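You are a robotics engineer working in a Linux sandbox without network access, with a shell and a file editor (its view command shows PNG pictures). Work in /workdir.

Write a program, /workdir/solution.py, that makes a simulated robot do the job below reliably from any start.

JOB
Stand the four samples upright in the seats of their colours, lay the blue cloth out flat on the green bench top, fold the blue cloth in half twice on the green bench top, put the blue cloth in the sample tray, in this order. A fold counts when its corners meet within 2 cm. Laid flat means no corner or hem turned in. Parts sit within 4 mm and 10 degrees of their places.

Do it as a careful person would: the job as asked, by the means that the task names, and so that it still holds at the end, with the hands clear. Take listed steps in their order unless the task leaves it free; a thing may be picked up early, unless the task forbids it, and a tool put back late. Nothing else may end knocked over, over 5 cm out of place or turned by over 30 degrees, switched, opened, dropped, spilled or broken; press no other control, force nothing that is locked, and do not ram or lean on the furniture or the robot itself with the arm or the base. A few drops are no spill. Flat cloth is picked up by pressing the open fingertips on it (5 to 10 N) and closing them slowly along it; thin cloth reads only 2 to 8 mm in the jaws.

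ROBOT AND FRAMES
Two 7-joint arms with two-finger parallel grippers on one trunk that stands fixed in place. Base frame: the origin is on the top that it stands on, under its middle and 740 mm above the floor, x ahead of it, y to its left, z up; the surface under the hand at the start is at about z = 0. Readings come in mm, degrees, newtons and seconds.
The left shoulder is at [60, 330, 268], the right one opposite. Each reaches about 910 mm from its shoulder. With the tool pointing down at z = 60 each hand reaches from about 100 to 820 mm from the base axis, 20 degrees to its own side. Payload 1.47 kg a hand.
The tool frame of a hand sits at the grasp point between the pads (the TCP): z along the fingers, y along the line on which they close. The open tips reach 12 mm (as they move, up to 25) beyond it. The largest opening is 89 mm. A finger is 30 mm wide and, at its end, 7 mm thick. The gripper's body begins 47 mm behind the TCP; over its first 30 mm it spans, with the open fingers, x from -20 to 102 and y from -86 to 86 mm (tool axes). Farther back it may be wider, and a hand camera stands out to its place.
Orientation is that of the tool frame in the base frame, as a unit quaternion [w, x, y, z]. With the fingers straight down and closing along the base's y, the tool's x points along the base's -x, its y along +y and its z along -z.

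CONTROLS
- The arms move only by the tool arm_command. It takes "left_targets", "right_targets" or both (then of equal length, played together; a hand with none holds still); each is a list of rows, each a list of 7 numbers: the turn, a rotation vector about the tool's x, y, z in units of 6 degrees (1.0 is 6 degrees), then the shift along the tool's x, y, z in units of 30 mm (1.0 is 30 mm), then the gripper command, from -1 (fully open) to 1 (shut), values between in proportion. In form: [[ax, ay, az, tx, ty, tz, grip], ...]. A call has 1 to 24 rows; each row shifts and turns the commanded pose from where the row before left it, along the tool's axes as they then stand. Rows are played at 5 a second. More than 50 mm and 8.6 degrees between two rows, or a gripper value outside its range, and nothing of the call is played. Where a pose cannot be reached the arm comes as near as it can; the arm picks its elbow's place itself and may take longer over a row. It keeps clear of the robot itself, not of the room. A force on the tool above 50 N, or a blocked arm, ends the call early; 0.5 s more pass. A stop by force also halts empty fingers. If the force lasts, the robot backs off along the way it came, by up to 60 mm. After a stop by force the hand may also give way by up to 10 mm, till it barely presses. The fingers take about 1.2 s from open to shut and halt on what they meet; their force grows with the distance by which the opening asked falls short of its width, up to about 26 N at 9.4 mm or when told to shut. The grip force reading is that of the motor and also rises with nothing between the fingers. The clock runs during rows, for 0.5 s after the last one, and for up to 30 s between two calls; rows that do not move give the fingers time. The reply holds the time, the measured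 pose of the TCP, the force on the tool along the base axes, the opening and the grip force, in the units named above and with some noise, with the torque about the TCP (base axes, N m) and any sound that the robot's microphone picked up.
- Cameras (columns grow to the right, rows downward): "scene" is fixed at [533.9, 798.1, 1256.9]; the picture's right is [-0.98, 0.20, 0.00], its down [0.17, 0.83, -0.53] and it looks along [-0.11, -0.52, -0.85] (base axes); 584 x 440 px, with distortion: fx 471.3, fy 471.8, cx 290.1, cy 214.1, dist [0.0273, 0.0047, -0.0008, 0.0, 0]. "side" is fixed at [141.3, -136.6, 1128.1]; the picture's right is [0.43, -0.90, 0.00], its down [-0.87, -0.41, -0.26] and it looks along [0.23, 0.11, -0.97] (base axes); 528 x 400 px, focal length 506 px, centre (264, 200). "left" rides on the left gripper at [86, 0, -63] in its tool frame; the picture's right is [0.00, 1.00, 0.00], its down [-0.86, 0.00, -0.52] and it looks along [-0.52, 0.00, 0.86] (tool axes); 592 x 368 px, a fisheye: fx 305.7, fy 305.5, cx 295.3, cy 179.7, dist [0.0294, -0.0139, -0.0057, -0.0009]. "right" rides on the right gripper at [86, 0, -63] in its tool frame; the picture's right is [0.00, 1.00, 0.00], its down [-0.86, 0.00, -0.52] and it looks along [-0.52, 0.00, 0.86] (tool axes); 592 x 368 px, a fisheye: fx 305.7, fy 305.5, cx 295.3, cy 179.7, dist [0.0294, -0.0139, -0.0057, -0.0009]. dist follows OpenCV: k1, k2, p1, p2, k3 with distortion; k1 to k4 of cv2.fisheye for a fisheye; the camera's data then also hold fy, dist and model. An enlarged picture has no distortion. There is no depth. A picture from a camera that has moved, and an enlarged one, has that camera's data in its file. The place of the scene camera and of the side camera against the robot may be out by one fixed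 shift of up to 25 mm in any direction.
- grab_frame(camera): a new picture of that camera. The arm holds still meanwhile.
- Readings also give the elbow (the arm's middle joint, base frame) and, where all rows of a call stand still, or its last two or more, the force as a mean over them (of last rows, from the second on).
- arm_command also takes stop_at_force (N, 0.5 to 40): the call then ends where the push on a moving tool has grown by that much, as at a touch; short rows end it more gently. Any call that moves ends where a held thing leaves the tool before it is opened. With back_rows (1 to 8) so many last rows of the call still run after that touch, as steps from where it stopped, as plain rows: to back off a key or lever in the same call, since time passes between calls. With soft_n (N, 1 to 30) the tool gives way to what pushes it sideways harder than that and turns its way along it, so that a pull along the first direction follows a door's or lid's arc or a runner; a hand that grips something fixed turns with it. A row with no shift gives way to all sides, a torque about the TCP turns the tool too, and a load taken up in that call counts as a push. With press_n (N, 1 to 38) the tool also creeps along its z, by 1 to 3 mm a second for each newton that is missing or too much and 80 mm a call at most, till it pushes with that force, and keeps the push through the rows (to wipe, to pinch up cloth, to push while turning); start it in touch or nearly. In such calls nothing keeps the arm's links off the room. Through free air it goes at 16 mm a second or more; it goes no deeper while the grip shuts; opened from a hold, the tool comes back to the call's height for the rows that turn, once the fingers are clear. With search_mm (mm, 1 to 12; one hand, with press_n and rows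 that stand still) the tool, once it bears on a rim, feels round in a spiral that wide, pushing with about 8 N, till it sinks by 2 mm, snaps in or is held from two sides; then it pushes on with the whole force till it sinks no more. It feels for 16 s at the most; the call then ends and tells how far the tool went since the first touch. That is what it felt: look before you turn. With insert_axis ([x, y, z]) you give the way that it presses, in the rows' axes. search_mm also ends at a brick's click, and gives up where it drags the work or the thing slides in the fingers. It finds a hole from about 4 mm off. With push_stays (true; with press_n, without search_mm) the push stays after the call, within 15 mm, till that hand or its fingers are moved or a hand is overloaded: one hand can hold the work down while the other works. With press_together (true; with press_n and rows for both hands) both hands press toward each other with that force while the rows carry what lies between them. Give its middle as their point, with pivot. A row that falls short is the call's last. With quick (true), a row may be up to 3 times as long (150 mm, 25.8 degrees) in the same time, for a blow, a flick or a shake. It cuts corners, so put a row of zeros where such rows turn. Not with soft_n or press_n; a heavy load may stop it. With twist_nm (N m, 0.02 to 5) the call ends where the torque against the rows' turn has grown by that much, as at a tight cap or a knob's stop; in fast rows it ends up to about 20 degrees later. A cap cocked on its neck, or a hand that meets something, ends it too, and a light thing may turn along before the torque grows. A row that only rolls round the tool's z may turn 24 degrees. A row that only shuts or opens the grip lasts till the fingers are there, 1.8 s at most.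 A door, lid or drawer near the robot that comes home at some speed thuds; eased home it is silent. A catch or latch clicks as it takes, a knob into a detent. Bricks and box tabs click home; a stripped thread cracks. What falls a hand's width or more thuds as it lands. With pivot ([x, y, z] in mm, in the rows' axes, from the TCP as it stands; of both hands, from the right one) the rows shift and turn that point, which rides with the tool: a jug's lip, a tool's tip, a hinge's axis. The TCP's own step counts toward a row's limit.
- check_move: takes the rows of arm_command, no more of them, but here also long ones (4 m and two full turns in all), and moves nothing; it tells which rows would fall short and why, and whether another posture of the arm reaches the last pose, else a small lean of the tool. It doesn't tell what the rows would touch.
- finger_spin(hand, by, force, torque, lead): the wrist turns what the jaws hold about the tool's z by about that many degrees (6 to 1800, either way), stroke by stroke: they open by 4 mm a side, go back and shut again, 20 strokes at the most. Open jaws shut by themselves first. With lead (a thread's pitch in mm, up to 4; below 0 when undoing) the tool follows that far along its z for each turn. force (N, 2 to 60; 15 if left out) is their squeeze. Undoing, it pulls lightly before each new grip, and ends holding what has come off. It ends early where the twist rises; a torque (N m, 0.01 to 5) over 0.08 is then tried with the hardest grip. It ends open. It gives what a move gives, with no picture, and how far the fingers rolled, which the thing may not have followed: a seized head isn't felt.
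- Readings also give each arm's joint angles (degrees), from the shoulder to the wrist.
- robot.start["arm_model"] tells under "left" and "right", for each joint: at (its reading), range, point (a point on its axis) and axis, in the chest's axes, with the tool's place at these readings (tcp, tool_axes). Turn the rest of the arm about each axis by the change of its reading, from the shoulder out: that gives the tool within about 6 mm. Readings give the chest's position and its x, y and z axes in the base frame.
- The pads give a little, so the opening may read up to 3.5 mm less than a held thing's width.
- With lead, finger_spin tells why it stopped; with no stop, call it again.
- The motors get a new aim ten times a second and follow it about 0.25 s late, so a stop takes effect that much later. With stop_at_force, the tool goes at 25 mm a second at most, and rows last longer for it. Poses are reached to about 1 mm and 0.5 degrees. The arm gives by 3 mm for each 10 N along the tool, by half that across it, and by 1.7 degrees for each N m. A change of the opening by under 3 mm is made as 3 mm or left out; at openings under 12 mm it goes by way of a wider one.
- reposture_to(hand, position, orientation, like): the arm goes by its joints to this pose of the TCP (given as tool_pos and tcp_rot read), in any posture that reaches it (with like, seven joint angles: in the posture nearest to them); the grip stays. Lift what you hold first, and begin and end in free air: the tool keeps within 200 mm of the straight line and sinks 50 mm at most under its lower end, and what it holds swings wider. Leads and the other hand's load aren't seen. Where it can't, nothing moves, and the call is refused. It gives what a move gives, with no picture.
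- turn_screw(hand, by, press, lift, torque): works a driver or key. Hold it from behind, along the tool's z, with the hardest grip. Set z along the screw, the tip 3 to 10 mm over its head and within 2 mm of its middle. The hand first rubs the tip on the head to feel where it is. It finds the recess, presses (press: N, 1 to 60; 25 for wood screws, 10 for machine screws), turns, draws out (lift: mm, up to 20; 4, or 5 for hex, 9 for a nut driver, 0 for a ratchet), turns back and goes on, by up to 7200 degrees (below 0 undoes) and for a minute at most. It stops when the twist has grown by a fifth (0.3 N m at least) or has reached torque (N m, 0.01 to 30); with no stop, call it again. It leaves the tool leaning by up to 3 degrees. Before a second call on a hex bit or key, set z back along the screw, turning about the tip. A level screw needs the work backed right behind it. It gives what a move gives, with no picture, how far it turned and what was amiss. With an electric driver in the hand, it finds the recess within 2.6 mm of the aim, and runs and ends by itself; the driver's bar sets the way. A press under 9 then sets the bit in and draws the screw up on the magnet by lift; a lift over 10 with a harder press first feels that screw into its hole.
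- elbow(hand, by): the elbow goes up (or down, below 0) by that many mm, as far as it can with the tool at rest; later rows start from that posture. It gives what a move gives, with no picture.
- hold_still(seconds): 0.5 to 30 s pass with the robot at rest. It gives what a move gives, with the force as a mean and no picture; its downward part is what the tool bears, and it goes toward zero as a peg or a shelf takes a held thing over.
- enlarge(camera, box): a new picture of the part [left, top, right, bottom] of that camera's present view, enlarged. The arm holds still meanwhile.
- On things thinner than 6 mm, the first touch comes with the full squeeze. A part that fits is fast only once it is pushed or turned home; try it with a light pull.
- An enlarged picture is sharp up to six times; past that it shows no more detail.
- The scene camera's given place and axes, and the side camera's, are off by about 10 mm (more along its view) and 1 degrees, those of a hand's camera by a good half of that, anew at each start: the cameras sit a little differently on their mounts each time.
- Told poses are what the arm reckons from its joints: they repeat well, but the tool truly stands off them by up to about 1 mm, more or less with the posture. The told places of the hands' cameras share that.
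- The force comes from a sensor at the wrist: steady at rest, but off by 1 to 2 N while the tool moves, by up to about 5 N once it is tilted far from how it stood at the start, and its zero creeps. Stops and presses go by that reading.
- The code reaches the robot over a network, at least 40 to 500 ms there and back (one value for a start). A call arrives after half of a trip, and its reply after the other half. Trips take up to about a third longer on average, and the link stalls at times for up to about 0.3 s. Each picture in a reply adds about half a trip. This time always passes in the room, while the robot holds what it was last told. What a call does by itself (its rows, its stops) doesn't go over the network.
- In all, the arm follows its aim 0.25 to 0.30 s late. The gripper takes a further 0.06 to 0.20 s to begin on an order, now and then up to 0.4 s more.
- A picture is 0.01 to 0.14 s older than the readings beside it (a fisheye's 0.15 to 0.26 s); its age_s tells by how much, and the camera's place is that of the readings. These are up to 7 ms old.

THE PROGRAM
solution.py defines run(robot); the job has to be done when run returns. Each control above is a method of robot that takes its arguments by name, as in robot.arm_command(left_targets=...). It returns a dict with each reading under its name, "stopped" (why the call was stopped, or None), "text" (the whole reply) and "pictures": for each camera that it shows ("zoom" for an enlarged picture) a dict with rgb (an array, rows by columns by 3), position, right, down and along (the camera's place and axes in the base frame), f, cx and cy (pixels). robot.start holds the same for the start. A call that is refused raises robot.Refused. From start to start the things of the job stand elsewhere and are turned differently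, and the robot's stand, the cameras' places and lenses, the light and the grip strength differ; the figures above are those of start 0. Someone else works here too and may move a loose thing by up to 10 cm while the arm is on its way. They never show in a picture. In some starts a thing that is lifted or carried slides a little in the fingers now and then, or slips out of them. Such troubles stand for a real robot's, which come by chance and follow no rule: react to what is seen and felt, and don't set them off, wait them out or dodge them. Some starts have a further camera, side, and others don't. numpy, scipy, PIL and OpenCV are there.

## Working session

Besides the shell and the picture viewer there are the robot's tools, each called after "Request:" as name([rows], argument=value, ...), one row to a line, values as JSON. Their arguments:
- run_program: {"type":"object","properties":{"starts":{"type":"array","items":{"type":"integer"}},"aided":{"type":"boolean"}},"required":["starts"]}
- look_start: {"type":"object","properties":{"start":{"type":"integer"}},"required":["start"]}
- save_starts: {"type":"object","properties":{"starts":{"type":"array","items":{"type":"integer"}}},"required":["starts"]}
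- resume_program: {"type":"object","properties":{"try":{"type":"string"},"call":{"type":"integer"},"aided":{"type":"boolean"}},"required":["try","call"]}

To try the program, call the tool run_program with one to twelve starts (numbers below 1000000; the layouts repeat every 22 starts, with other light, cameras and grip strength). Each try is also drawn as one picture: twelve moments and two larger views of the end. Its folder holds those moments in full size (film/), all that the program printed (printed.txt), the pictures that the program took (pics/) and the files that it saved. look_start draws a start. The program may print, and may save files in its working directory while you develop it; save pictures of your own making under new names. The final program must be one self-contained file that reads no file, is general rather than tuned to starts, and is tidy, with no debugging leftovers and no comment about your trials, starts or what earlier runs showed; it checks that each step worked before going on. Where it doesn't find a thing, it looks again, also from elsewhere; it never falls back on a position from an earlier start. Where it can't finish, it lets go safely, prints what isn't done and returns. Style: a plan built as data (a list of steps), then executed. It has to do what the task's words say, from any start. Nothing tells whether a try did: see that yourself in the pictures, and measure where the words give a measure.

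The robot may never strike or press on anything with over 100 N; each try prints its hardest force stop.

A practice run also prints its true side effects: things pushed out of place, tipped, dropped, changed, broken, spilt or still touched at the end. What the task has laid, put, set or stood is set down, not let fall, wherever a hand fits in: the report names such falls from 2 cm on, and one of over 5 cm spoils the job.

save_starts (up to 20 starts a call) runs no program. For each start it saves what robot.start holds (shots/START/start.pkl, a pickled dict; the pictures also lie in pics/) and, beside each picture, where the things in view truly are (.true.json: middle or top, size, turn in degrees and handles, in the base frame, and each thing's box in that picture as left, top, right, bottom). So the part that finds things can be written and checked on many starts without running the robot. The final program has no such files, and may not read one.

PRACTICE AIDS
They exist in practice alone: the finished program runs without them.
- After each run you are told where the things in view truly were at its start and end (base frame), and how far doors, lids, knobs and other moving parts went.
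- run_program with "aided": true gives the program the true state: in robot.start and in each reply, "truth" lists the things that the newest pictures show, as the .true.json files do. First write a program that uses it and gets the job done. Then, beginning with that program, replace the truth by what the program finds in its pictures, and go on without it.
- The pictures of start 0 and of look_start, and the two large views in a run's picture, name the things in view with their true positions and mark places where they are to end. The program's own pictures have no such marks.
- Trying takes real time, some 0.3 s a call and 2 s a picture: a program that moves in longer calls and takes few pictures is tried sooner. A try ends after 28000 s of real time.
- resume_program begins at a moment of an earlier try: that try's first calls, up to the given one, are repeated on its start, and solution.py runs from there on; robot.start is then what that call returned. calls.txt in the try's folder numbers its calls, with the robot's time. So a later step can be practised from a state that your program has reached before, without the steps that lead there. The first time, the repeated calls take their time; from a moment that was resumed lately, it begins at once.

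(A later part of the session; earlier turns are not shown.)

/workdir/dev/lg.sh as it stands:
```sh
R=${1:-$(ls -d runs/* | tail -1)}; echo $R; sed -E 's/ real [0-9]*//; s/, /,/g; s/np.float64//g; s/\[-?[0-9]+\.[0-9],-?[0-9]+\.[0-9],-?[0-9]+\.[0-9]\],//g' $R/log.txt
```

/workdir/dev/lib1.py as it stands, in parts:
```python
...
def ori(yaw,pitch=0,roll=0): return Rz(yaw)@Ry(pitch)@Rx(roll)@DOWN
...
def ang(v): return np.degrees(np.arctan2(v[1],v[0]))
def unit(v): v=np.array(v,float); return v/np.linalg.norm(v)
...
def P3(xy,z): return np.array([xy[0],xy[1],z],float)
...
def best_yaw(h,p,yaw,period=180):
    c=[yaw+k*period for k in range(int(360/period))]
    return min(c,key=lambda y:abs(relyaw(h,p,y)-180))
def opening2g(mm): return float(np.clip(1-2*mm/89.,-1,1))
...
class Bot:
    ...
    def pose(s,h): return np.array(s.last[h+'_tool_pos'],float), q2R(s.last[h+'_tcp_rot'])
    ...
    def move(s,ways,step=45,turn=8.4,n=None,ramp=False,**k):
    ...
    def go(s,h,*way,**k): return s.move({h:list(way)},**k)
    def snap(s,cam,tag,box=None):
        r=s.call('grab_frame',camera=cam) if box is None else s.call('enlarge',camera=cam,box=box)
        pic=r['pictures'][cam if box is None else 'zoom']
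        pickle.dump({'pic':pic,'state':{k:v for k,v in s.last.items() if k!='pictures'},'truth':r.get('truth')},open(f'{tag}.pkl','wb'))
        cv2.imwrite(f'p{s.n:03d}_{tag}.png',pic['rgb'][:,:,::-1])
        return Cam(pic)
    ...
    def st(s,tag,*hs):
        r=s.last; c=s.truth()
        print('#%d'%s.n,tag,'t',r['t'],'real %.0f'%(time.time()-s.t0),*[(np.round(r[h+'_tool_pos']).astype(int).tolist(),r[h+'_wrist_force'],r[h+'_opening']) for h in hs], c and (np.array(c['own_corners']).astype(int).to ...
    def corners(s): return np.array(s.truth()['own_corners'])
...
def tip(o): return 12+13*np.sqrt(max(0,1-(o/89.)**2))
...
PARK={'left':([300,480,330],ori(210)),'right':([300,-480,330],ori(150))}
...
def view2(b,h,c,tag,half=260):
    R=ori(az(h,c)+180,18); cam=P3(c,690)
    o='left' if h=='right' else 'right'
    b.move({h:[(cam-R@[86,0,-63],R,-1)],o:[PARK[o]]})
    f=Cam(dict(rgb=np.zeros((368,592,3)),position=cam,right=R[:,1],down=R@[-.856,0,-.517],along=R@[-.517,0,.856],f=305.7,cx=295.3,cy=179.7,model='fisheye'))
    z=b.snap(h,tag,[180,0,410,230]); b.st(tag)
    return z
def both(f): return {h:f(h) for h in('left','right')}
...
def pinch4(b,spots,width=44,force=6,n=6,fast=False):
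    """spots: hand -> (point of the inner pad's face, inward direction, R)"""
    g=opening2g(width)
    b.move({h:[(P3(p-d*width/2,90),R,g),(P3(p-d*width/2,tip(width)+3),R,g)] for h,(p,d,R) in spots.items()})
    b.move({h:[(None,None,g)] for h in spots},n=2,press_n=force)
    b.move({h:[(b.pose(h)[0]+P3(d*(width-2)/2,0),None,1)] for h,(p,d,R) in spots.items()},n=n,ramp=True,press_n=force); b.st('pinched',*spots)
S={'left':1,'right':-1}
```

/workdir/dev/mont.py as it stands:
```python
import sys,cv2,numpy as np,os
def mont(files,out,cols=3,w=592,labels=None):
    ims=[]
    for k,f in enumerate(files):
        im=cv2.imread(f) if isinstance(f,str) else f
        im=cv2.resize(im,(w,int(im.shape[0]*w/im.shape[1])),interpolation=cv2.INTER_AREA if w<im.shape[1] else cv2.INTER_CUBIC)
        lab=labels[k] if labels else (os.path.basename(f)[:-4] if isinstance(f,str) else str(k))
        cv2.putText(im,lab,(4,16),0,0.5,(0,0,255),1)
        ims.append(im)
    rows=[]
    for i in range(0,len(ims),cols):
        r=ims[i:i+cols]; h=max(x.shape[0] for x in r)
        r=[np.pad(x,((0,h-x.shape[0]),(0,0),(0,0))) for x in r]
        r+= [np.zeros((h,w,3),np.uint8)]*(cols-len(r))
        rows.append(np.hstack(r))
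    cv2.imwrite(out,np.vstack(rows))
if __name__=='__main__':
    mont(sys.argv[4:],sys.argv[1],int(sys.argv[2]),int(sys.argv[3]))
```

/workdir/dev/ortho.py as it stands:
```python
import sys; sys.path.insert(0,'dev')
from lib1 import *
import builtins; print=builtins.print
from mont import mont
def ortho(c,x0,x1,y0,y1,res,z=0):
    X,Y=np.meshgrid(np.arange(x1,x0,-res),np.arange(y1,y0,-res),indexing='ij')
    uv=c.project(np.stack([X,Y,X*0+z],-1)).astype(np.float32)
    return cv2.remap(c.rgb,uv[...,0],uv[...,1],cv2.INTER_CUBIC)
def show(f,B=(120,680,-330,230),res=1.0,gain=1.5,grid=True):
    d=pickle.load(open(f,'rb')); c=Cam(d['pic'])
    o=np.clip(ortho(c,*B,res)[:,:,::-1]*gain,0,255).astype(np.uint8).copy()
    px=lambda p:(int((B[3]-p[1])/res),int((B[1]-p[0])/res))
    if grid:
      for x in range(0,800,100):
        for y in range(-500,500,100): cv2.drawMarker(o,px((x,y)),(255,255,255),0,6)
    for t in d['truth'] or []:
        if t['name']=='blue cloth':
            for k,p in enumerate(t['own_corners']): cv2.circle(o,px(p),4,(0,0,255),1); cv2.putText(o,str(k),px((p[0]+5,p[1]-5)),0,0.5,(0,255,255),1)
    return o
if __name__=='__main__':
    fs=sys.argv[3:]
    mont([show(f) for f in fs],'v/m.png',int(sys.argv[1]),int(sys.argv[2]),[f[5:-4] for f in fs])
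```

View /workdir/v/m.png

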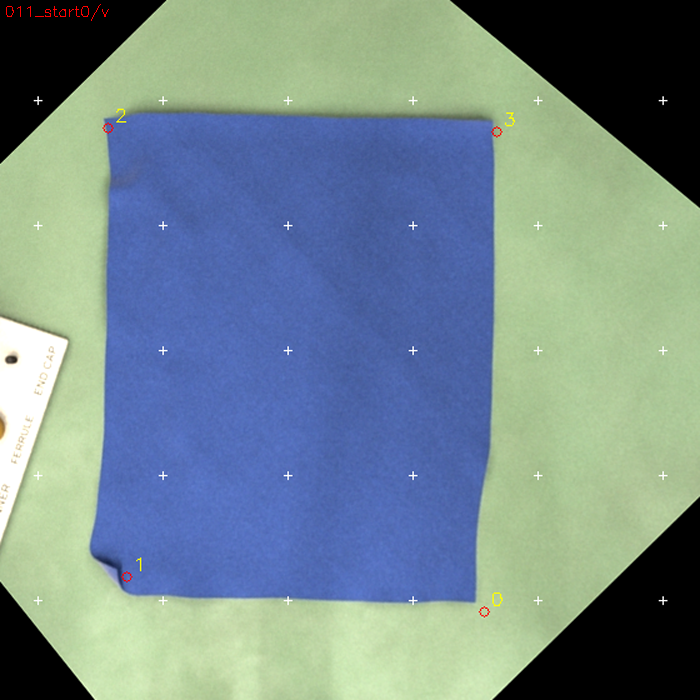

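```bash
cd /workdir && cat > dev/e9.py <<'E'
def brush(b,h,p0,p1,z=29):
    d=unit(np.array(p1)-p0); R=ori(best_yaw(h,p0,ang(d)+90))
    b.go(h,(P3(p0,120),R,1),(P3(p0,z),R))
    b.go(h,(P3(p1,z),R),step=15); b.go(h,(P3(p1,120),R)); b.st('brushed',h)
def fold(b,c,t,n,apex=0.75,zl=32):
    """c,t: hand->corner, target; n inward"""
    e=unit(c['left']-c['right'])
    p=both(lambda h:c[h]-S[h]*11*e+32*n)
    R=both(lambda h:ori(ang(n)+90*S[h]))
    pinch4(b,both(lambda h:(p[h],n,R[h])),width=36)
    e2=unit(t['left']-t['right']); m=(t['left']+t['right'])/2; n2=np.array([e2[1],-e2[0]]); n2*=np.sign(n2@n)
    half=np.linalg.norm(p['left']-p['right'])/2+2
    q=both(lambda h:m+S[h]*half*e2-28*n2)
    L=np.linalg.norm(q['left']-p['left'])/2
    W=both(lambda h:[(P3(p[h]+(q[h]-p[h])*f,26+z),None) for f,z in((0.3,L*0.6*min(1,apex*1.25)),(0.5,L*apex),(0.7,L*0.6*min(1,apex*1.25)),(0.93,25),(1,zl-26))])
    b.move(W,step=25); b.st('laid','left','right')
    b.snap('left','fa')
    b.move(both(lambda h:[(b.pose(h)[0]+P3(12*n2,0),None,opening2g(30))]),n=4,ramp=True); b.st('opened','left','right')
    b.move(both(lambda h:[(b.pose(h)[0]+P3(35*n2,0),None),(b.pose(h)[0]+P3(35*n2,150),None)]),step=20); b.st('wiped')
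def run(robot):
    b=Bot(robot); C=b.corners()[:,:2]
    b.move({'right':[PARK['right']]})
    d=unit([-1,1]); brush(b,'left',C[1]-35*d,C[1]+45*d)
    view2(b,'right',[390,-10],'v1')
    C=b.corners()[:,:2]
    e=unit(C[1]-C[0]); n=np.array([e[1],-e[0]])
    fold(b,{'left':C[1],'right':C[0]},{'left':C[2],'right':C[3]},n)
    view2(b,'right',[390,-10],'v2')
E
cat dev/lib1.py dev/e9.py > solution.py
```

```text
(no output)
```

Request:
resume_program(try="runs/011_start0", call=46, aided=true)

```text
start 0: the program ran to its end; ended at 138 s after 15 calls; force stops 0; side effects: none; picture: runs/012_start0/film.png
truly, at the start (base frame, mm): green handle middle [409.0, 406.0, 30.0], turned -18.0 degrees; red runner middle [374.0, 317.0, 20.0], turned -18.0 degrees; brass ferrule middle [287.0, 341.0, 27.0], turned -18.0 degrees; black end cap middle [322.0, 429.0, 16.0], turned -18.0 degrees; blue cloth middle [226.0, -231.0, 23.0], its own corners [[221.0, -230.0, 1.0], [271.0, -331.0, 24.0], [280.0, -272.0, 63.0], [128.0, -118.0, 2.0]], 22% lying open; green bench top top [345.0, 95.0, 0.0], turned -90.0 degrees; sample tray top [352.0, 393.0, 4.0], turned -18.0 degrees; sample tray middle [343.0, 365.0, 14.0], turned -18.0 degrees
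truly, at the end (base frame, mm): green handle middle [409.0, 406.0, 30.0], turned -18.0 degrees; red runner middle [374.0, 317.0, 20.0], turned -18.0 degrees; brass ferrule middle [287.0, 341.0, 27.0], turned -18.0 degrees; black end cap middle [322.0, 429.0, 16.0], turned -18.0 degrees; blue cloth middle [458.0, -45.0, 5.0], its own corners [[563.0, -157.0, 7.0], [302.0, -47.0, 13.0], [574.0, 148.0, 1.0], [605.0, -158.0, 12.0]], 61% lying open; green bench top top [345.0, 95.0, 0.0], turned -90.0 degrees; sample tray top [352.0, 393.0, 4.0], turned -18.0 degrees; sample tray middle [343.0, 365.0, 14.0], turned -18.0 degrees
```

```bash
cd /workdir; sh dev/lg.sh; R=$(ls -d runs/* | tail -1); python dev/ortho.py 2 560 $R/v1.pkl $R/v2.pkl
```

```text
runs/012_start0
#4 brushed t 110.9 ([188,160,120],0.0) ([[191,-157,4],[206,143,19],[578,144,1],[575,-167,12]],0.96,19.0)
#6 v1 t 116.3 ([[191,-157,4],[206,143,19],[578,144,1],[575,-167,12]],0.96,19.0)
#9 pinched t 124.5 ([238,131,26],0.0) ([222,-143,27],6.4) ([[225,-141,16],[239,140,1],[581,144,1],[574,-166,12]],0.91,19.0)
#10 laid t 129.5 ([549,131,31],0.0) ([548,-154,30],2.0) ([[548,-150,18],[301,-45,13],[575,148,1],[604,-159,12]],0.6,33.0)
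#12 opened t 131.1 ([562,131,31],29.6) ([559,-154,27],30.0) ([[562,-156,3],[302,-47,13],[574,148,1],[604,-158,12]],0.61,33.0)
#13 wiped t 133.7 ([[563,-157,7],[302,-47,13],[574,148,1],[605,-158,12]],0.61,32.0)
#15 v2 t 137.4 ([[563,-157,7],[302,-47,13],[574,148,1],[605,-158,12]],0.61,32.0)
```

View /workdir/v/m.png

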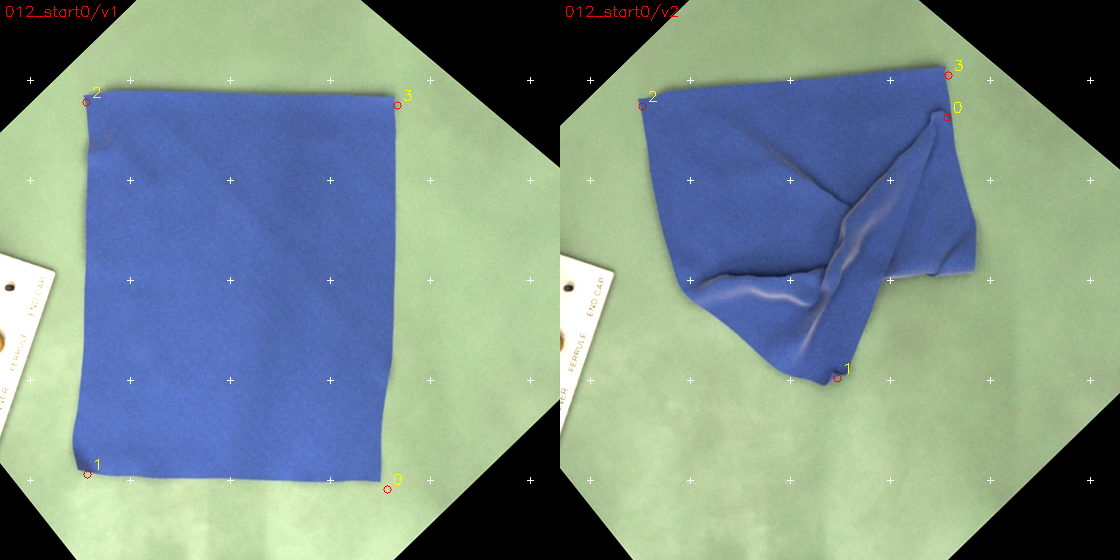

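```bash
cd /workdir && tail -16 runs/012_start0/calls.txt | head -8; cat >> dev/lib1.py <<'E'

def pinch5(b,spots,width=36,tries=3):
    todo=dict(spots)
    for k in range(tries):
        pinch4(b,{h:(p+d*6*k,d,R) for h,(p,d,R) in todo.items()},width=width+6*k)
        todo={h:v for h,v in todo.items() if b.last[h+'_opening']<1.2}
        if not todo: return True
        b.move({h:[(b.pose(h)[0]+[0,0,30],None)] for h in todo})
    return False
def fold(b,c,t,n,apex=0.75,zl=32,width=36,depth=32,land=28):
    """c,t: hand->corner, target; n inward"""
    e=unit(c['left']-c['right'])
    p=both(lambda h:c[h]-S[h]*11*e+depth*n)
    R=both(lambda h:ori(ang(n)+90*S[h]))
    pinch5(b,both(lambda h:(p[h],n,R[h])),width=width)
    e2=unit(t['left']-t['right']); m=(t['left']+t['right'])/2; n2=np.array([e2[1],-e2[0]]); n2*=np.sign(n2@n)
    half=np.linalg.norm(p['left']-p['right'])/2+2
    q=both(lambda h:m+S[h]*half*e2-land*n2)
    L=np.linalg.norm(q['left']-p['left'])/2
    W=both(lambda h:[(P3(p[h]+(q[h]-p[h])*f,26+z),None) for f,z in((0.3,L*0.6*min(1,apex*1.25)),(0.5,L*apex),(0.7,L*0.6*min(1,apex*1.25)),(0.93,25),(1,zl-26))])
    b.move(W,step=25); b.st('laid','left','right')
    b.snap('left','fa')
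    b.move(both(lambda h:[(b.pose(h)[0]+P3(12*n2,0),None,opening2g(30))]),n=4,ramp=True); b.st('opened','left','right')
    b.move(both(lambda h:[(b.pose(h)[0]+P3(35*n2,0),None),(b.pose(h)[0]+P3(35*n2,150),None)]),step=20); b.st('wiped')
E
cat > dev/e10.py <<'E'
def run(robot):
    b=Bot(robot); C=b.corners()[:,:2]
    C[1]=C[0]+C[2]-C[3]
    e=unit(C[1]-C[0]); n=np.array([e[1],-e[0]])
    fold(b,{'left':C[1],'right':C[0]},{'left':C[2],'right':C[3]},n)
    view2(b,'right',[390,-10],'v2')
E
cat dev/lib1.py dev/e10.py > solution.py
```

```text
46 98.6 s enlarge
47 101.8 s arm_command
48 107.2 s arm_command
49 109.0 s arm_command
50 110.9 s arm_command
51 116.3 s arm_command
52 116.4 s enlarge
53 121.7 s arm_command
```

Request:
resume_program(try="runs/012_start0", call=52, aided=true)

```text
start 0: the program ran to its end; ended at 137 s after 9 calls; force stops 0; side effects: none; picture: runs/013_start0/film.png
truly, at the start (base frame, mm): green handle middle [409.0, 406.0, 30.0], turned -18.0 degrees; red runner middle [374.0, 317.0, 20.0], turned -18.0 degrees; brass ferrule middle [287.0, 341.0, 27.0], turned -18.0 degrees; black end cap middle [322.0, 429.0, 16.0], turned -18.0 degrees; blue cloth middle [226.0, -231.0, 23.0], its own corners [[221.0, -230.0, 1.0], [271.0, -331.0, 24.0], [280.0, -272.0, 63.0], [128.0, -118.0, 2.0]], 22% lying open; green bench top top [345.0, 95.0, 0.0], turned -90.0 degrees; sample tray top [352.0, 393.0, 4.0], turned -18.0 degrees; sample tray middle [343.0, 365.0, 14.0], turned -18.0 degrees
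truly, at the end (base frame, mm): green handle middle [409.0, 406.0, 30.0], turned -18.0 degrees; red runner middle [374.0, 317.0, 20.0], turned -18.0 degrees; brass ferrule middle [287.0, 341.0, 27.0], turned -18.0 degrees; black end cap middle [322.0, 429.0, 16.0], turned -18.0 degrees; blue cloth middle [492.0, -21.0, 3.0], its own corners [[572.0, -170.0, 12.0], [566.0, 127.0, 2.0], [594.0, 142.0, 1.0], [593.0, -160.0, 12.0]], 50% lying open; green bench top top [345.0, 95.0, 0.0], turned -90.0 degrees; sample tray top [352.0, 393.0, 4.0], turned -18.0 degrees; sample tray middle [343.0, 365.0, 14.0], turned -18.0 degrees
```

```bash
cd /workdir; sh dev/lg.sh; R=$(ls -d runs/* | tail -1); python dev/ortho.py 1 560 $R/v2.pkl; tail -3 $R/calls.txt
```

```text
runs/013_start0
#3 pinched t 123.8 ([225,143,26],6.4) ([222,-144,26],2.0) ([[222,-151,3],[227,146,15],[578,144,1],[575,-167,12]],0.91,17.0)
#4 laid t 128.0 ([550,136,31],1.6) ([547,-160,29],2.0) ([[547,-167,6],[550,124,22],[595,141,1],[587,-164,12]],0.5,22.0)
#6 opened t 130.3 ([562,137,30],29.6) ([558,-160,28],30.0) ([[543,-170,3],[566,127,2],[594,141,1],[590,-161,12]],0.5,16.0)
#7 wiped t 132.9 ([[572,-170,12],[566,127,2],[594,142,1],[593,-160,12]],0.5,19.0)
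#9 v2 t 136.7 ([[572,-170,12],[566,127,2],[594,142,1],[593,-160,12]],0.5,19.0)
59 132.9 s arm_command
60 136.7 s arm_command
61 136.8 s enlarge
```

View /workdir/v/m.png

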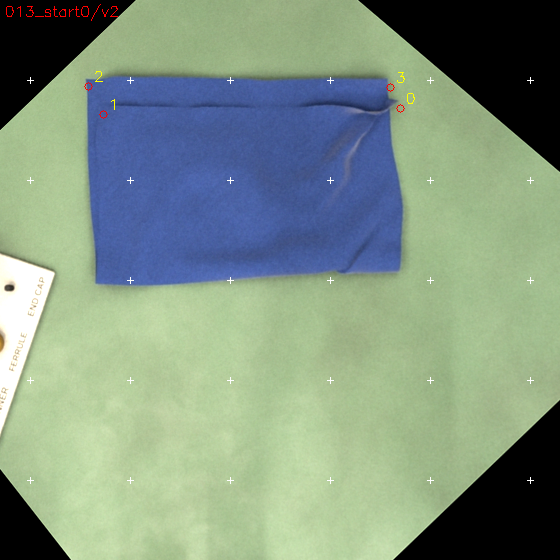

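```bash
cd /workdir && tail -9 runs/013_start0/calls.txt | head -4; cat > dev/e11.py <<'E'
def run(robot):
    b=Bot(robot); C=b.corners()[:,:2]
    p=both(lambda h:b.pose(h)[0][:2]); t={'left':C[2],'right':C[3]}
    e2=unit(t['left']-t['right']); m=(t['left']+t['right'])/2; n2=np.array([e2[1],-e2[0]])
    half=np.linalg.norm(p['left']-p['right'])/2+2
    q=both(lambda h:m+S[h]*half*e2-28*n2)
    L=np.linalg.norm(q['left']-p['left'])/2
    for f,z in ((0.25,0.6),(0.5,1.0),(0.65,0.85),(0.8,0.6),(0.92,0.3),(1,0.04)):
        b.move(both(lambda h:[(P3(p[h]+(q[h]-p[h])*f,26+z*L),None)]),step=20); b.st('f%.2f'%f,'left','right')
    b.snap('left','fa'); b.snap('right','fb')
    b.move(both(lambda h:[(b.pose(h)[0]+P3(12*n2,0),None,opening2g(30))]),n=4,ramp=True); b.st('opened','left','right')
    b.move(both(lambda h:[(b.pose(h)[0]+P3(35*n2,0),None),(b.pose(h)[0]+P3(35*n2,150),None)]),step=20); b.st('wiped')
    view2(b,'right',[390,-10],'v2')
E
cat dev/lib1.py dev/e11.py > solution.py
```

```text
53 120.9 s arm_command
54 121.9 s arm_command
55 123.8 s arm_command
56 128.0 s arm_command
```

Request:
resume_program(try="runs/013_start0", call=55, aided=true)

```text
start 0: the program ran to its end; ended at 142 s after 12 calls; force stops 0; side effects: none; picture: runs/014_start0/film.png
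truly, at the start (base frame, mm): green handle middle [409.0, 406.0, 30.0], turned -18.0 degrees; red runner middle [374.0, 317.0, 20.0], turned -18.0 degrees; brass ferrule middle [287.0, 341.0, 27.0], turned -18.0 degrees; black end cap middle [322.0, 429.0, 16.0], turned -18.0 degrees; blue cloth middle [226.0, -231.0, 23.0], its own corners [[221.0, -230.0, 1.0], [271.0, -331.0, 24.0], [280.0, -272.0, 63.0], [128.0, -118.0, 2.0]], 22% lying open; green bench top top [345.0, 95.0, 0.0], turned -90.0 degrees; sample tray top [352.0, 393.0, 4.0], turned -18.0 degrees; sample tray middle [343.0, 365.0, 14.0], turned -18.0 degrees
truly, at the end (base frame, mm): green handle middle [409.0, 406.0, 30.0], turned -18.0 degrees; red runner middle [374.0, 317.0, 20.0], turned -18.0 degrees; brass ferrule middle [287.0, 341.0, 27.0], turned -18.0 degrees; black end cap middle [322.0, 429.0, 16.0], turned -18.0 degrees; blue cloth middle [478.0, -45.0, 4.0], its own corners [[592.0, -158.0, 19.0], [327.0, -78.0, 20.0], [573.0, 151.0, 1.0], [614.0, -155.0, 12.0]], 57% lying open; green bench top top [345.0, 95.0, 0.0], turned -90.0 degrees; sample tray top [352.0, 393.0, 4.0], turned -18.0 degrees; sample tray middle [343.0, 365.0, 14.0], turned -18.0 degrees
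```

```bash
cd /workdir; sh dev/lg.sh; R=$(ls -d runs/* | tail -1); python dev/ortho.py 1 560 $R/v2.pkl; python dev/mont.py v/m.png 3 480 v/m.png $R/p*_fa.png $R/p*_fb.png; tail -1 $R/calls.txt
```

```text
runs/014_start0
#1 f0.25 t 126.6 ([306,142,120],4.8) ([303,-148,121],2.0) ([[303,-155,98],[207,75,20],[581,144,1],[575,-167,12]],0.82,108.0)
#2 f0.50 t 128.4 ([388,138,189],4.8) ([385,-150,189],2.0) ([[385,-157,166],[257,-14,20],[579,144,1],[576,-167,12]],0.65,176.0)
#3 f0.65 t 129.7 ([436,137,164],4.8) ([434,-152,164],2.0) ([[434,-160,141],[268,-24,20],[579,144,1],[576,-167,12]],0.63,151.0)
#4 f0.80 t 131.1 ([485,136,124],4.8) ([482,-154,123],2.0) ([[482,-161,100],[287,-36,20],[579,144,1],[576,-167,12]],0.6,110.0)
#5 f0.92 t 132.7 ([524,134,75],4.8) ([521,-156,74],2.0) ([[521,-163,51],[291,-40,20],[579,144,1],[576,-167,12]],0.59,61.0)
#6 f1.00 t 133.9 ([549,134,32],4.8) ([547,-156,34],2.0) ([[547,-164,10],[305,-53,20],[578,144,1],[580,-165,12]],0.58,30.0)
#9 opened t 135.6 ([562,134,32],30.4) ([560,-157,33],29.6) ([[554,-160,18],[307,-56,20],[577,145,1],[586,-159,12]],0.57,29.0)
#10 wiped t 138.2 ([[592,-158,19],[327,-78,20],[573,151,1],[614,-155,12]],0.57,29.0)
#12 v2 t 141.8 ([[592,-158,19],[327,-78,20],[573,151,1],[614,-155,12]],0.57,29.0)
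67 141.9 s enlarge
```

View /workdir/v/m.png

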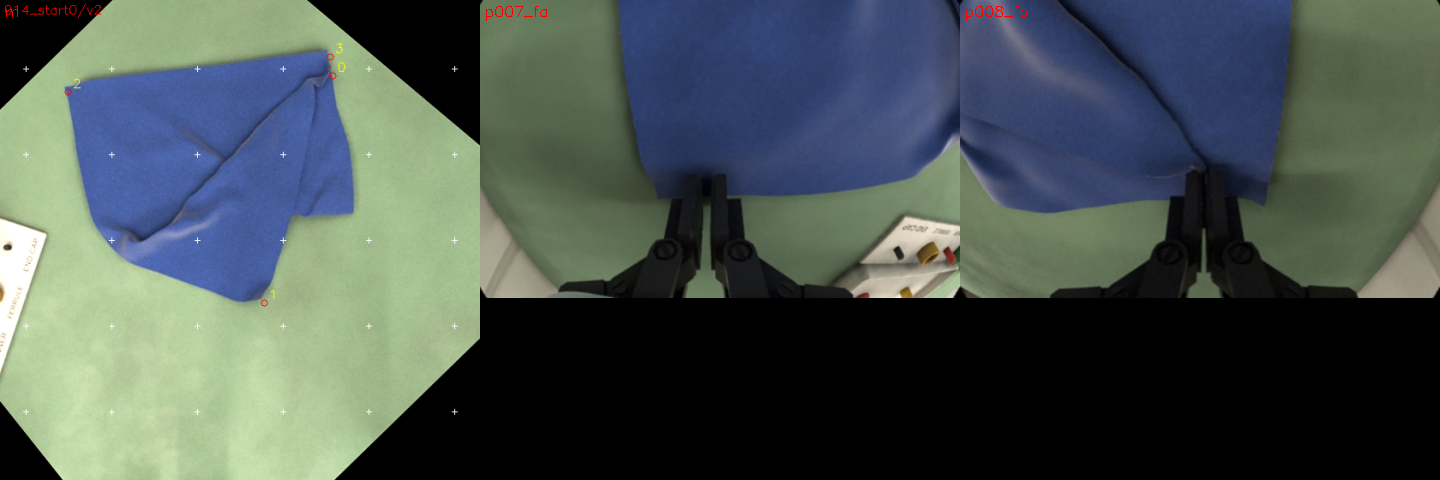

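```bash
cd /workdir && sed -i "s/b=Bot(robot); C=b.corners()\[:,:2\]/b=Bot(robot); C=b.corners()[:,:2]; b.grip=both(lambda h:1)/" dev/e11.py && cat dev/lib1.py dev/e11.py > solution.py
```

```text
(no output)
```

Request:
resume_program(try="runs/013_start0", call=55, aided=true)

```text
start 0: the program ran to its end; ended at 142 s after 12 calls; force stops 0; side effects: none; picture: runs/015_start0/film.png
truly, at the start (base frame, mm): green handle middle [409.0, 406.0, 30.0], turned -18.0 degrees; red runner middle [374.0, 317.0, 20.0], turned -18.0 degrees; brass ferrule middle [287.0, 341.0, 27.0], turned -18.0 degrees; black end cap middle [322.0, 429.0, 16.0], turned -18.0 degrees; blue cloth middle [226.0, -231.0, 23.0], its own corners [[221.0, -230.0, 1.0], [271.0, -331.0, 24.0], [280.0, -272.0, 63.0], [128.0, -118.0, 2.0]], 22% lying open; green bench top top [345.0, 95.0, 0.0], turned -90.0 degrees; sample tray top [352.0, 393.0, 4.0], turned -18.0 degrees; sample tray middle [343.0, 365.0, 14.0], turned -18.0 degrees
truly, at the end (base frame, mm): green handle middle [409.0, 406.0, 30.0], turned -18.0 degrees; red runner middle [374.0, 317.0, 20.0], turned -18.0 degrees; brass ferrule middle [287.0, 341.0, 27.0], turned -18.0 degrees; black end cap middle [322.0, 429.0, 16.0], turned -18.0 degrees; blue cloth middle [499.0, -24.0, 3.0], its own corners [[602.0, -159.0, 16.0], [565.0, 129.0, 2.0], [579.0, 147.0, 1.0], [616.0, -156.0, 12.0]], 50% lying open; green bench top top [345.0, 95.0, 0.0], turned -90.0 degrees; sample tray top [352.0, 393.0, 4.0], turned -18.0 degrees; sample tray middle [343.0, 365.0, 14.0], turned -18.0 degrees
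```

```bash
cd /workdir; sh dev/lg.sh; R=$(ls -d runs/* | tail -1); python dev/ortho.py 1 560 $R/v2.pkl; python dev/mont.py v/m.png 3 480 v/m.png $R/p*_fa.png $R/p*_fb.png; tail -1 $R/calls.txt
```

```text
runs/015_start0
#1 f0.25 t 126.6 ([306,142,121],1.6) ([303,-147,121],2.0) ([[303,-154,98],[306,131,112],[579,144,1],[575,-167,12]],0.74,112.0)
#2 f0.50 t 128.4 ([388,139,189],1.6) ([385,-150,188],2.0) ([[385,-158,165],[388,128,180],[579,144,1],[576,-166,12]],0.55,180.0)
#3 f0.65 t 129.6 ([436,138,163],1.6) ([434,-153,164],2.0) ([[434,-161,141],[436,127,155],[579,144,1],[576,-166,12]],0.53,155.0)
#4 f0.80 t 131.2 ([485,136,124],1.6) ([482,-153,123],2.0) ([[482,-161,100],[485,125,115],[579,144,1],[576,-166,12]],0.53,115.0)
#5 f0.92 t 132.8 ([524,135,75],1.6) ([521,-156,75],2.0) ([[521,-163,52],[524,124,66],[579,144,1],[577,-166,12]],0.52,66.0)
#6 f1.00 t 134.1 ([550,133,33],1.6) ([547,-157,32],2.0) ([[547,-164,9],[549,123,25],[585,141,1],[584,-166,12]],0.49,25.0)
#9 opened t 135.8 ([561,133,33],29.6) ([559,-157,32],30.0) ([[560,-160,20],[568,125,2],[584,141,1],[587,-163,12]],0.49,20.0)
#10 wiped t 138.4 ([[602,-159,16],[565,129,2],[579,147,1],[616,-156,12]],0.5,19.0)
#12 v2 t 142.0 ([[602,-159,16],[565,129,2],[579,147,1],[616,-156,12]],0.5,19.0)
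67 142.1 s enlarge
```

View /workdir/v/m.png

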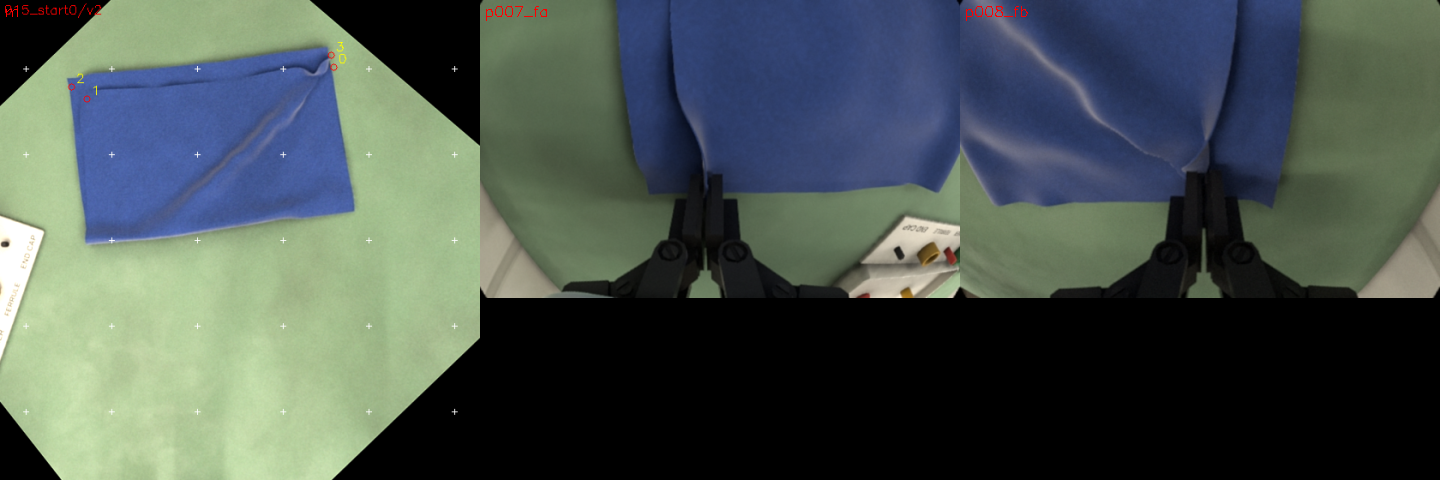

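```bash
cd /workdir && cat >> dev/lib1.py <<'E'
def drag(b,h,p,d,force=3,yaw=None,step=6):
    R=ori(best_yaw(h,p,ang(d)+90 if yaw is None else yaw))
    b.go(h,(P3(p,90),R,1),(P3(p,31),R))
    b.go(h,(None,None),n=2,press_n=force); b.st('pressed',h)
    b.go(h,(b.pose(h)[0]+P3(d,0),None),step=step,press_n=force); b.st('dragged',h)
    b.go(h,(b.pose(h)[0]+[0,0,90],None)); b.st('up',h)
E
cat > dev/e12.py <<'E'
def run(robot):
    b=Bot(robot); C=b.corners()[:,:2]
    b.go('right',PARK['right'])
    drag(b,'left',C[1]+[-15,-20],C[2]-C[1],force=3)
    b.go('left',PARK['left']); C=b.corners()[:,:2]
    drag(b,'right',C[0]+[-15,20],C[3]-C[0],force=1.5)
    view2(b,'right',[390,-10],'v2')
E
cat dev/lib1.py dev/e12.py > solution.py
```

```text
(no output)
```

Request:
resume_program(try="runs/013_start0", call=61, aided=true)

```text
start 0: the program ran to its end; ended at 164 s after 12 calls; force stops 0; side effects: none; picture: runs/016_start0/film.png
truly, at the start (base frame, mm): green handle middle [409.0, 406.0, 30.0], turned -18.0 degrees; red runner middle [374.0, 317.0, 20.0], turned -18.0 degrees; brass ferrule middle [287.0, 341.0, 27.0], turned -18.0 degrees; black end cap middle [322.0, 429.0, 16.0], turned -18.0 degrees; blue cloth middle [226.0, -231.0, 23.0], its own corners [[221.0, -230.0, 1.0], [271.0, -331.0, 24.0], [280.0, -272.0, 63.0], [128.0, -118.0, 2.0]], 22% lying open; green bench top top [345.0, 95.0, 0.0], turned -90.0 degrees; sample tray top [352.0, 393.0, 4.0], turned -18.0 degrees; sample tray middle [343.0, 365.0, 14.0], turned -18.0 degrees
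truly, at the end (base frame, mm): green handle middle [409.0, 406.0, 30.0], turned -18.0 degrees; red runner middle [374.0, 317.0, 20.0], turned -18.0 degrees; brass ferrule middle [287.0, 341.0, 27.0], turned -18.0 degrees; black end cap middle [322.0, 429.0, 16.0], turned -18.0 degrees; blue cloth middle [508.0, -6.0, 3.0], its own corners [[579.0, -170.0, 9.0], [593.0, 141.0, 2.0], [621.0, 153.0, 1.0], [595.0, -158.0, 12.0]], 51% lying open; green bench top top [345.0, 95.0, 0.0], turned -90.0 degrees; sample tray top [352.0, 393.0, 4.0], turned -18.0 degrees; sample tray middle [343.0, 365.0, 14.0], turned -18.0 degrees
```

```bash
cd /workdir; sh dev/lg.sh; R=$(ls -d runs/* | tail -1); python dev/ortho.py 1 560 $R/v2.pkl; tail -1 $R/calls.txt
```

```text
runs/016_start0
#3 pressed t 144.4 ([550,107,28],0.0) ([[572,-170,12],[566,128,2],[594,142,1],[593,-160,12]],0.5,19.0)
#4 dragged t 146.2 ([578,122,27],0.0) ([[575,-166,15],[593,142,2],[621,155,3],[594,-160,12]],0.5,20.0)
#5 up t 148.0 ([578,123,114],0.0) ([[575,-166,15],[593,141,2],[621,153,1],[594,-160,12]],0.51,20.0)
#8 pressed t 157.5 ([562,-147,30],0.0) ([[571,-170,6],[593,141,2],[621,153,1],[594,-159,12]],0.51,12.0)
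#9 dragged t 158.9 ([580,-141,27],0.0) ([[580,-169,6],[593,141,2],[621,153,1],[600,-158,5]],0.51,12.0)
#10 up t 159.9 ([581,-141,117],0.0) ([[579,-170,9],[593,141,2],[621,153,1],[595,-158,12]],0.51,12.0)
#12 v2 t 163.9 ([[579,-170,9],[593,141,2],[621,153,1],[595,-158,12]],0.51,12.0)
73 164.0 s enlarge
```

View /workdir/v/m.png

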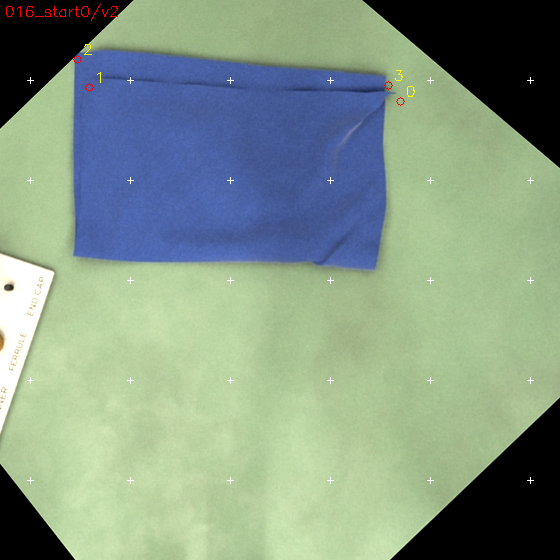

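```bash
cd /workdir && cat dev/e5.py | head -40; cat > dev/e13.py <<'E'
def run(robot):
    b=Bot(robot); C=b.corners()[:,:2]
    b.go('right',PARK['right'])
    h='left'; n=np.array([0.,-1]); p=np.array([510.,152])+40*n
    R=ori(best_yaw(h,p,ang(n)+90))
    pinch5(b,{h:(p,n,R)},width=44)
    q=np.array([495.,-165])-32*n; L=np.linalg.norm(q-p)/2
    for f,z in ((0.25,0.6),(0.5,1.0),(0.8,0.6),(1,0.06)):
        b.go(h,(P3(p+(q-p)*f,26+z*L),None),step=20); b.st('f%.2f'%f,h)
    b.snap('left','fa')
    b.go(h,(b.pose(h)[0]+P3(12*n,0),None,opening2g(30)),n=4,ramp=True); b.st('opened',h)
    b.snap('left','fb')
    b.go(h,(b.pose(h)[0]+P3(35*n,0),None),(b.pose(h)[0]+P3(35*n,150),None),step=20); b.st('wiped')
    view2(b,'right',[390,-10],'v2')
E
cat dev/lib1.py dev/e13.py > solution.py
```

```text
def run(robot):
    b=Bot(robot); C=b.corners()[:,:2]
    e=unit(C[2]-C[3]); n=np.array([e[1],-e[0]])
    d={'left':unit(n-e),'right':unit(n+e)}; c={'left':C[2],'right':C[3]}; S={'left':1,'right':-1}
    yc=-30; yaw={}; yaw2={}
    for h in d:
        y0=ang(d[h])+90; y1=y0+wrap(-45*S[h]+90-y0)
        o=pick_yaw(h,[c[h],[560,yc+S[h]*130],[190,yc+S[h]*130]],[y0,y1,y1]); yaw[h]=y0+o; yaw2[h]=y1+o
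    print(yaw,yaw2)
    b.move(both(lambda h:[(P3(c[h],200),ori(yaw[h]))]))
    pinch3(b,both(lambda h:(c[h]+23*d[h],ori(yaw[h]))))
    e=312/2-28
    b.move(both(lambda h:[(P3(c[h]+23*d[h]+[40,0],150),None),([520,yc+S[h]*e,410],ori(yaw2[h])),([585,yc+S[h]*e,405],None)]),step=35); b.st('hang','left','right')
    b.move(both(lambda h:[([520,yc+S[h]*e,345],None),([260,yc+S[h]*e,60],None),([200,yc+S[h]*e,30],None)]),step=30); b.st('laid','left','right')
    b.snap('left','a'); b.snap('right','b')
    b.move(both(lambda h:[(b.pose(h)[0]+[0,0,-2],None,opening2g(25))])); b.st('opened','left','right')
    b.snap('left','c'); b.snap('right','d')
    b.move(both(lambda h:[(b.pose(h)[0]+[-35,35*S[h],0],None)]),step=10); b.st('wiped','left','right')
    b.snap('left','e'); b.snap('right','f')
    b.move(both(lambda h:[(b.pose(h)[0]+[0,0,150],None)]))
    view2(b,'right',[370,-30],'v')
```

Request:
resume_program(try="runs/016_start0", call=73, aided=true)

```text
start 0: the program ran to its end; ended at 190 s after 14 calls; force stops 0; side effects: none; picture: runs/017_start0/film.png
truly, at the start (base frame, mm): green handle middle [409.0, 406.0, 30.0], turned -18.0 degrees; red runner middle [374.0, 317.0, 20.0], turned -18.0 degrees; brass ferrule middle [287.0, 341.0, 27.0], turned -18.0 degrees; black end cap middle [322.0, 429.0, 16.0], turned -18.0 degrees; blue cloth middle [226.0, -231.0, 23.0], its own corners [[221.0, -230.0, 1.0], [271.0, -331.0, 24.0], [280.0, -272.0, 63.0], [128.0, -118.0, 2.0]], 22% lying open; green bench top top [345.0, 95.0, 0.0], turned -90.0 degrees; sample tray top [352.0, 393.0, 4.0], turned -18.0 degrees; sample tray middle [343.0, 365.0, 14.0], turned -18.0 degrees
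truly, at the end (base frame, mm): green handle middle [409.0, 406.0, 30.0], turned -18.0 degrees; red runner middle [374.0, 317.0, 20.0], turned -18.0 degrees; brass ferrule middle [287.0, 341.0, 27.0], turned -18.0 degrees; black end cap middle [322.0, 429.0, 16.0], turned -18.0 degrees; blue cloth middle [512.0, -72.0, 7.0], its own corners [[581.0, -177.0, 10.0], [554.0, -146.0, 30.0], [659.0, 17.0, 1.0], [597.0, -162.0, 11.0]], 34% lying open; green bench top top [345.0, 95.0, 0.0], turned -90.0 degrees; sample tray top [352.0, 393.0, 4.0], turned -18.0 degrees; sample tray middle [343.0, 365.0, 14.0], turned -18.0 degrees
```

```bash
cd /workdir; sh dev/lg.sh; R=$(ls -d runs/* | tail -1); python dev/ortho.py 1 560 $R/v2.pkl; python dev/mont.py v/m.png 3 480 v/m.png $R/p*_fa.png $R/p*_fb.png; tail -1 $R/calls.txt
```

```text
runs/017_start0
#4 pinched t 174.5 ([514,112,27],12.0) ([[579,-169,9],[583,137,3],[594,155,11],[595,-158,13]],0.47,23.0)
#5 f0.25 t 176.1 ([504,50,95],12.0) ([[579,-169,9],[567,77,58],[609,152,1],[595,-158,12]],0.47,91.0)
#6 f0.50 t 177.7 ([503,-11,148],12.0) ([[579,-170,9],[556,-9,87],[610,151,1],[595,-158,12]],0.41,144.0)
#7 f0.80 t 179.3 ([499,-84,99],12.0) ([[579,-170,9],[563,-78,49],[638,99,5],[595,-158,12]],0.37,97.0)
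#8 f1.00 t 181.1 ([494,-133,34],12.0) ([[581,-170,11],[536,-90,18],[650,65,1],[596,-159,12]],0.34,40.0)
#10 opened t 182.7 ([494,-144,34],30.4) ([[582,-170,12],[553,-121,31],[651,62,1],[596,-159,12]],0.35,37.0)
#12 wiped t 185.4 ([[581,-177,10],[554,-146,30],[659,17,1],[597,-162,11]],0.34,35.0)
#14 v2 t 190.0 ([[581,-177,10],[554,-146,30],[659,17,1],[597,-162,11]],0.34,35.0)
87 190.0 s enlarge
```

View /workdir/v/m.png

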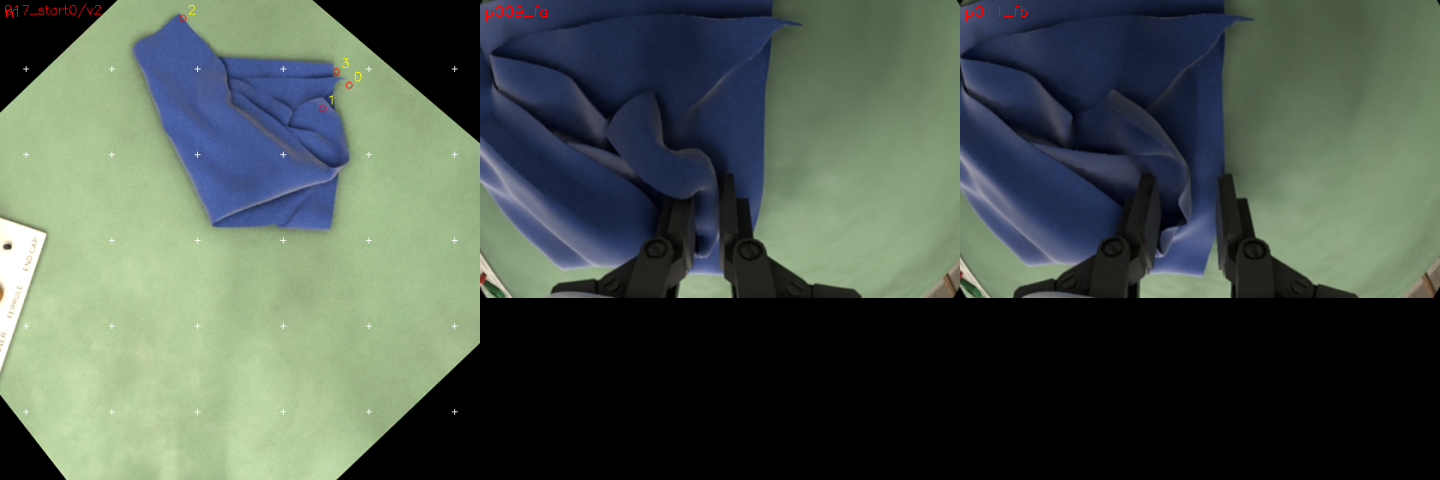

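```bash
cd /workdir && cat >> dev/lib1.py <<'E'
def lean_ori(yaw,n,deg):
    """fingers lean so that the finger on the +n side is higher"""
    return Rot.from_rotvec(np.radians(deg)*np.array([n[1],-n[0],0])).as_matrix()@ori(yaw)
def sweep(b,spots,width=64,lean=2.5,force=4):
    """spots: hand->(pin point, outward dir, yaw)"""
    b.move({h:[(P3(p,70),lean_ori(y,n,lean),1),(P3(p,34),None)] for h,(p,n,y) in spots.items()})
    b.move({h:[(None,None,1)] for h in spots},n=3,press_n=force); b.st('pinned',*spots)
    W={}
    for h,(p,n,y) in spots.items():
        q=b.pose(h)[0]
        W[h]=[(q+P3(n*o/2,tip(o)-25+o/2*np.radians(lean)),None,opening2g(o)) for o in np.linspace(0,width,9)[1:]]
    b.move(W,n=1,press_n=force); b.st('swept',*spots)
    b.move({h:[(b.pose(h)[0]+[0,0,90],ori(y))] for h,(p,n,y) in spots.items()}); b.st('up',*spots)
def fold2(b,c,t,n,zl=32,width=36,depth=32,land=26,side=16,yaws=None,extra=0):
    e=unit(c['left']-c['right'])
    p=both(lambda h:c[h]-S[h]*side*e+depth*n)
    Y=yaws or both(lambda h:ang(n)+90*S[h])
    pinch5(b,both(lambda h:(p[h],n,ori(Y[h]))),width=width)
    e2=unit(t['left']-t['right']); m=(t['left']+t['right'])/2; n2=np.array([e2[1],-e2[0]]); n2*=np.sign(n2@n)
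    half=np.linalg.norm(p['left']-p['right'])/2+extra
    q=both(lambda h:m+S[h]*half*e2-land*n2)
    L=np.linalg.norm(q['left']-p['left'])/2
    for seg in (((0.1,0.25),(0.3,0.7),(0.5,0.97)),((0.62,0.94),(0.74,0.84),(0.85,0.66)),((0.94,0.40),(0.985,0.18)),((1,(zl-26)/L),)):
        b.move(both(lambda h:[(P3(p[h]+(q[h]-p[h])*f,26+z*L),None) for f,z in seg]),step=20); b.st('f%.2f'%seg[-1][0],'left','right')
    b.snap('left','fa'); b.snap('right','fb')
    b.move(both(lambda h:[(b.pose(h)[0]+P3(6*n2,0),None,opening2g(24))]),n=3,ramp=True)
    b.move(both(lambda h:[(b.pose(h)[0]+[0,0,45],None)])); b.st('opened','left','right')
    b.snap('left','fc'); b.snap('right','fd')
    sweep(b,both(lambda h:(q[h]-28*n2+S[h]*4*e2,n2,Y[h])))
    b.snap('left','fe'); b.snap('right','ff')
E
sed -i 's/b.move({h:\[(b.pose(h)\[0\]+P3(d\*(width-2)\/2,0),None,1)\] for h,(p,d,R) in spots.items()},n=n,ramp=True,press_n=force); b.st(.pinched.,\*spots)/b.move({h:[(b.pose(h)[0]+P3(d*(width-2)\/2,0),None,1)] for h,(p,d,R) in spots.items()},n=n,ramp=True,press_n=force); b.move({h:[(None,None,1)] for h in spots}); b.st("pinched",*spots)/' dev/lib1.py
cat > dev/e14.py <<'E'
def run(robot):
    b=Bot(robot); C=b.corners()[:,:2]
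    C[1]=C[0]+C[2]-C[3]
    e=unit(C[1]-C[0]); n=np.array([e[1],-e[0]])
    fold2(b,{'left':C[1],'right':C[0]},{'left':C[2],'right':C[3]},n)
    view2(b,'right',[390,-10],'v2')
E
cat dev/lib1.py dev/e14.py > solution.py; grep -c 'b.st("pinched"' solution.py
```

```text
1
```

Request:
resume_program(try="runs/012_start0", call=52, aided=true)

```text
start 0: the program ran to its end; ended at 147 s after 22 calls; force stops 0; side effects: none; picture: runs/018_start0/film.png
truly, at the start (base frame, mm): green handle middle [409.0, 406.0, 30.0], turned -18.0 degrees; red runner middle [374.0, 317.0, 20.0], turned -18.0 degrees; brass ferrule middle [287.0, 341.0, 27.0], turned -18.0 degrees; black end cap middle [322.0, 429.0, 16.0], turned -18.0 degrees; blue cloth middle [226.0, -231.0, 23.0], its own corners [[221.0, -230.0, 1.0], [271.0, -331.0, 24.0], [280.0, -272.0, 63.0], [128.0, -118.0, 2.0]], 22% lying open; green bench top top [345.0, 95.0, 0.0], turned -90.0 degrees; sample tray top [352.0, 393.0, 4.0], turned -18.0 degrees; sample tray middle [343.0, 365.0, 14.0], turned -18.0 degrees
truly, at the end (base frame, mm): green handle middle [409.0, 406.0, 30.0], turned -18.0 degrees; red runner middle [374.0, 317.0, 20.0], turned -18.0 degrees; brass ferrule middle [287.0, 341.0, 27.0], turned -18.0 degrees; black end cap middle [322.0, 429.0, 16.0], turned -18.0 degrees; blue cloth middle [493.0, -14.0, 2.0], its own corners [[579.0, -171.0, 3.0], [594.0, 128.0, 1.0], [591.0, 141.0, 1.0], [577.0, -167.0, 2.0]], 49% lying open; green bench top top [345.0, 95.0, 0.0], turned -90.0 degrees; sample tray top [352.0, 393.0, 4.0], turned -18.0 degrees; sample tray middle [343.0, 365.0, 14.0], turned -18.0 degrees
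```

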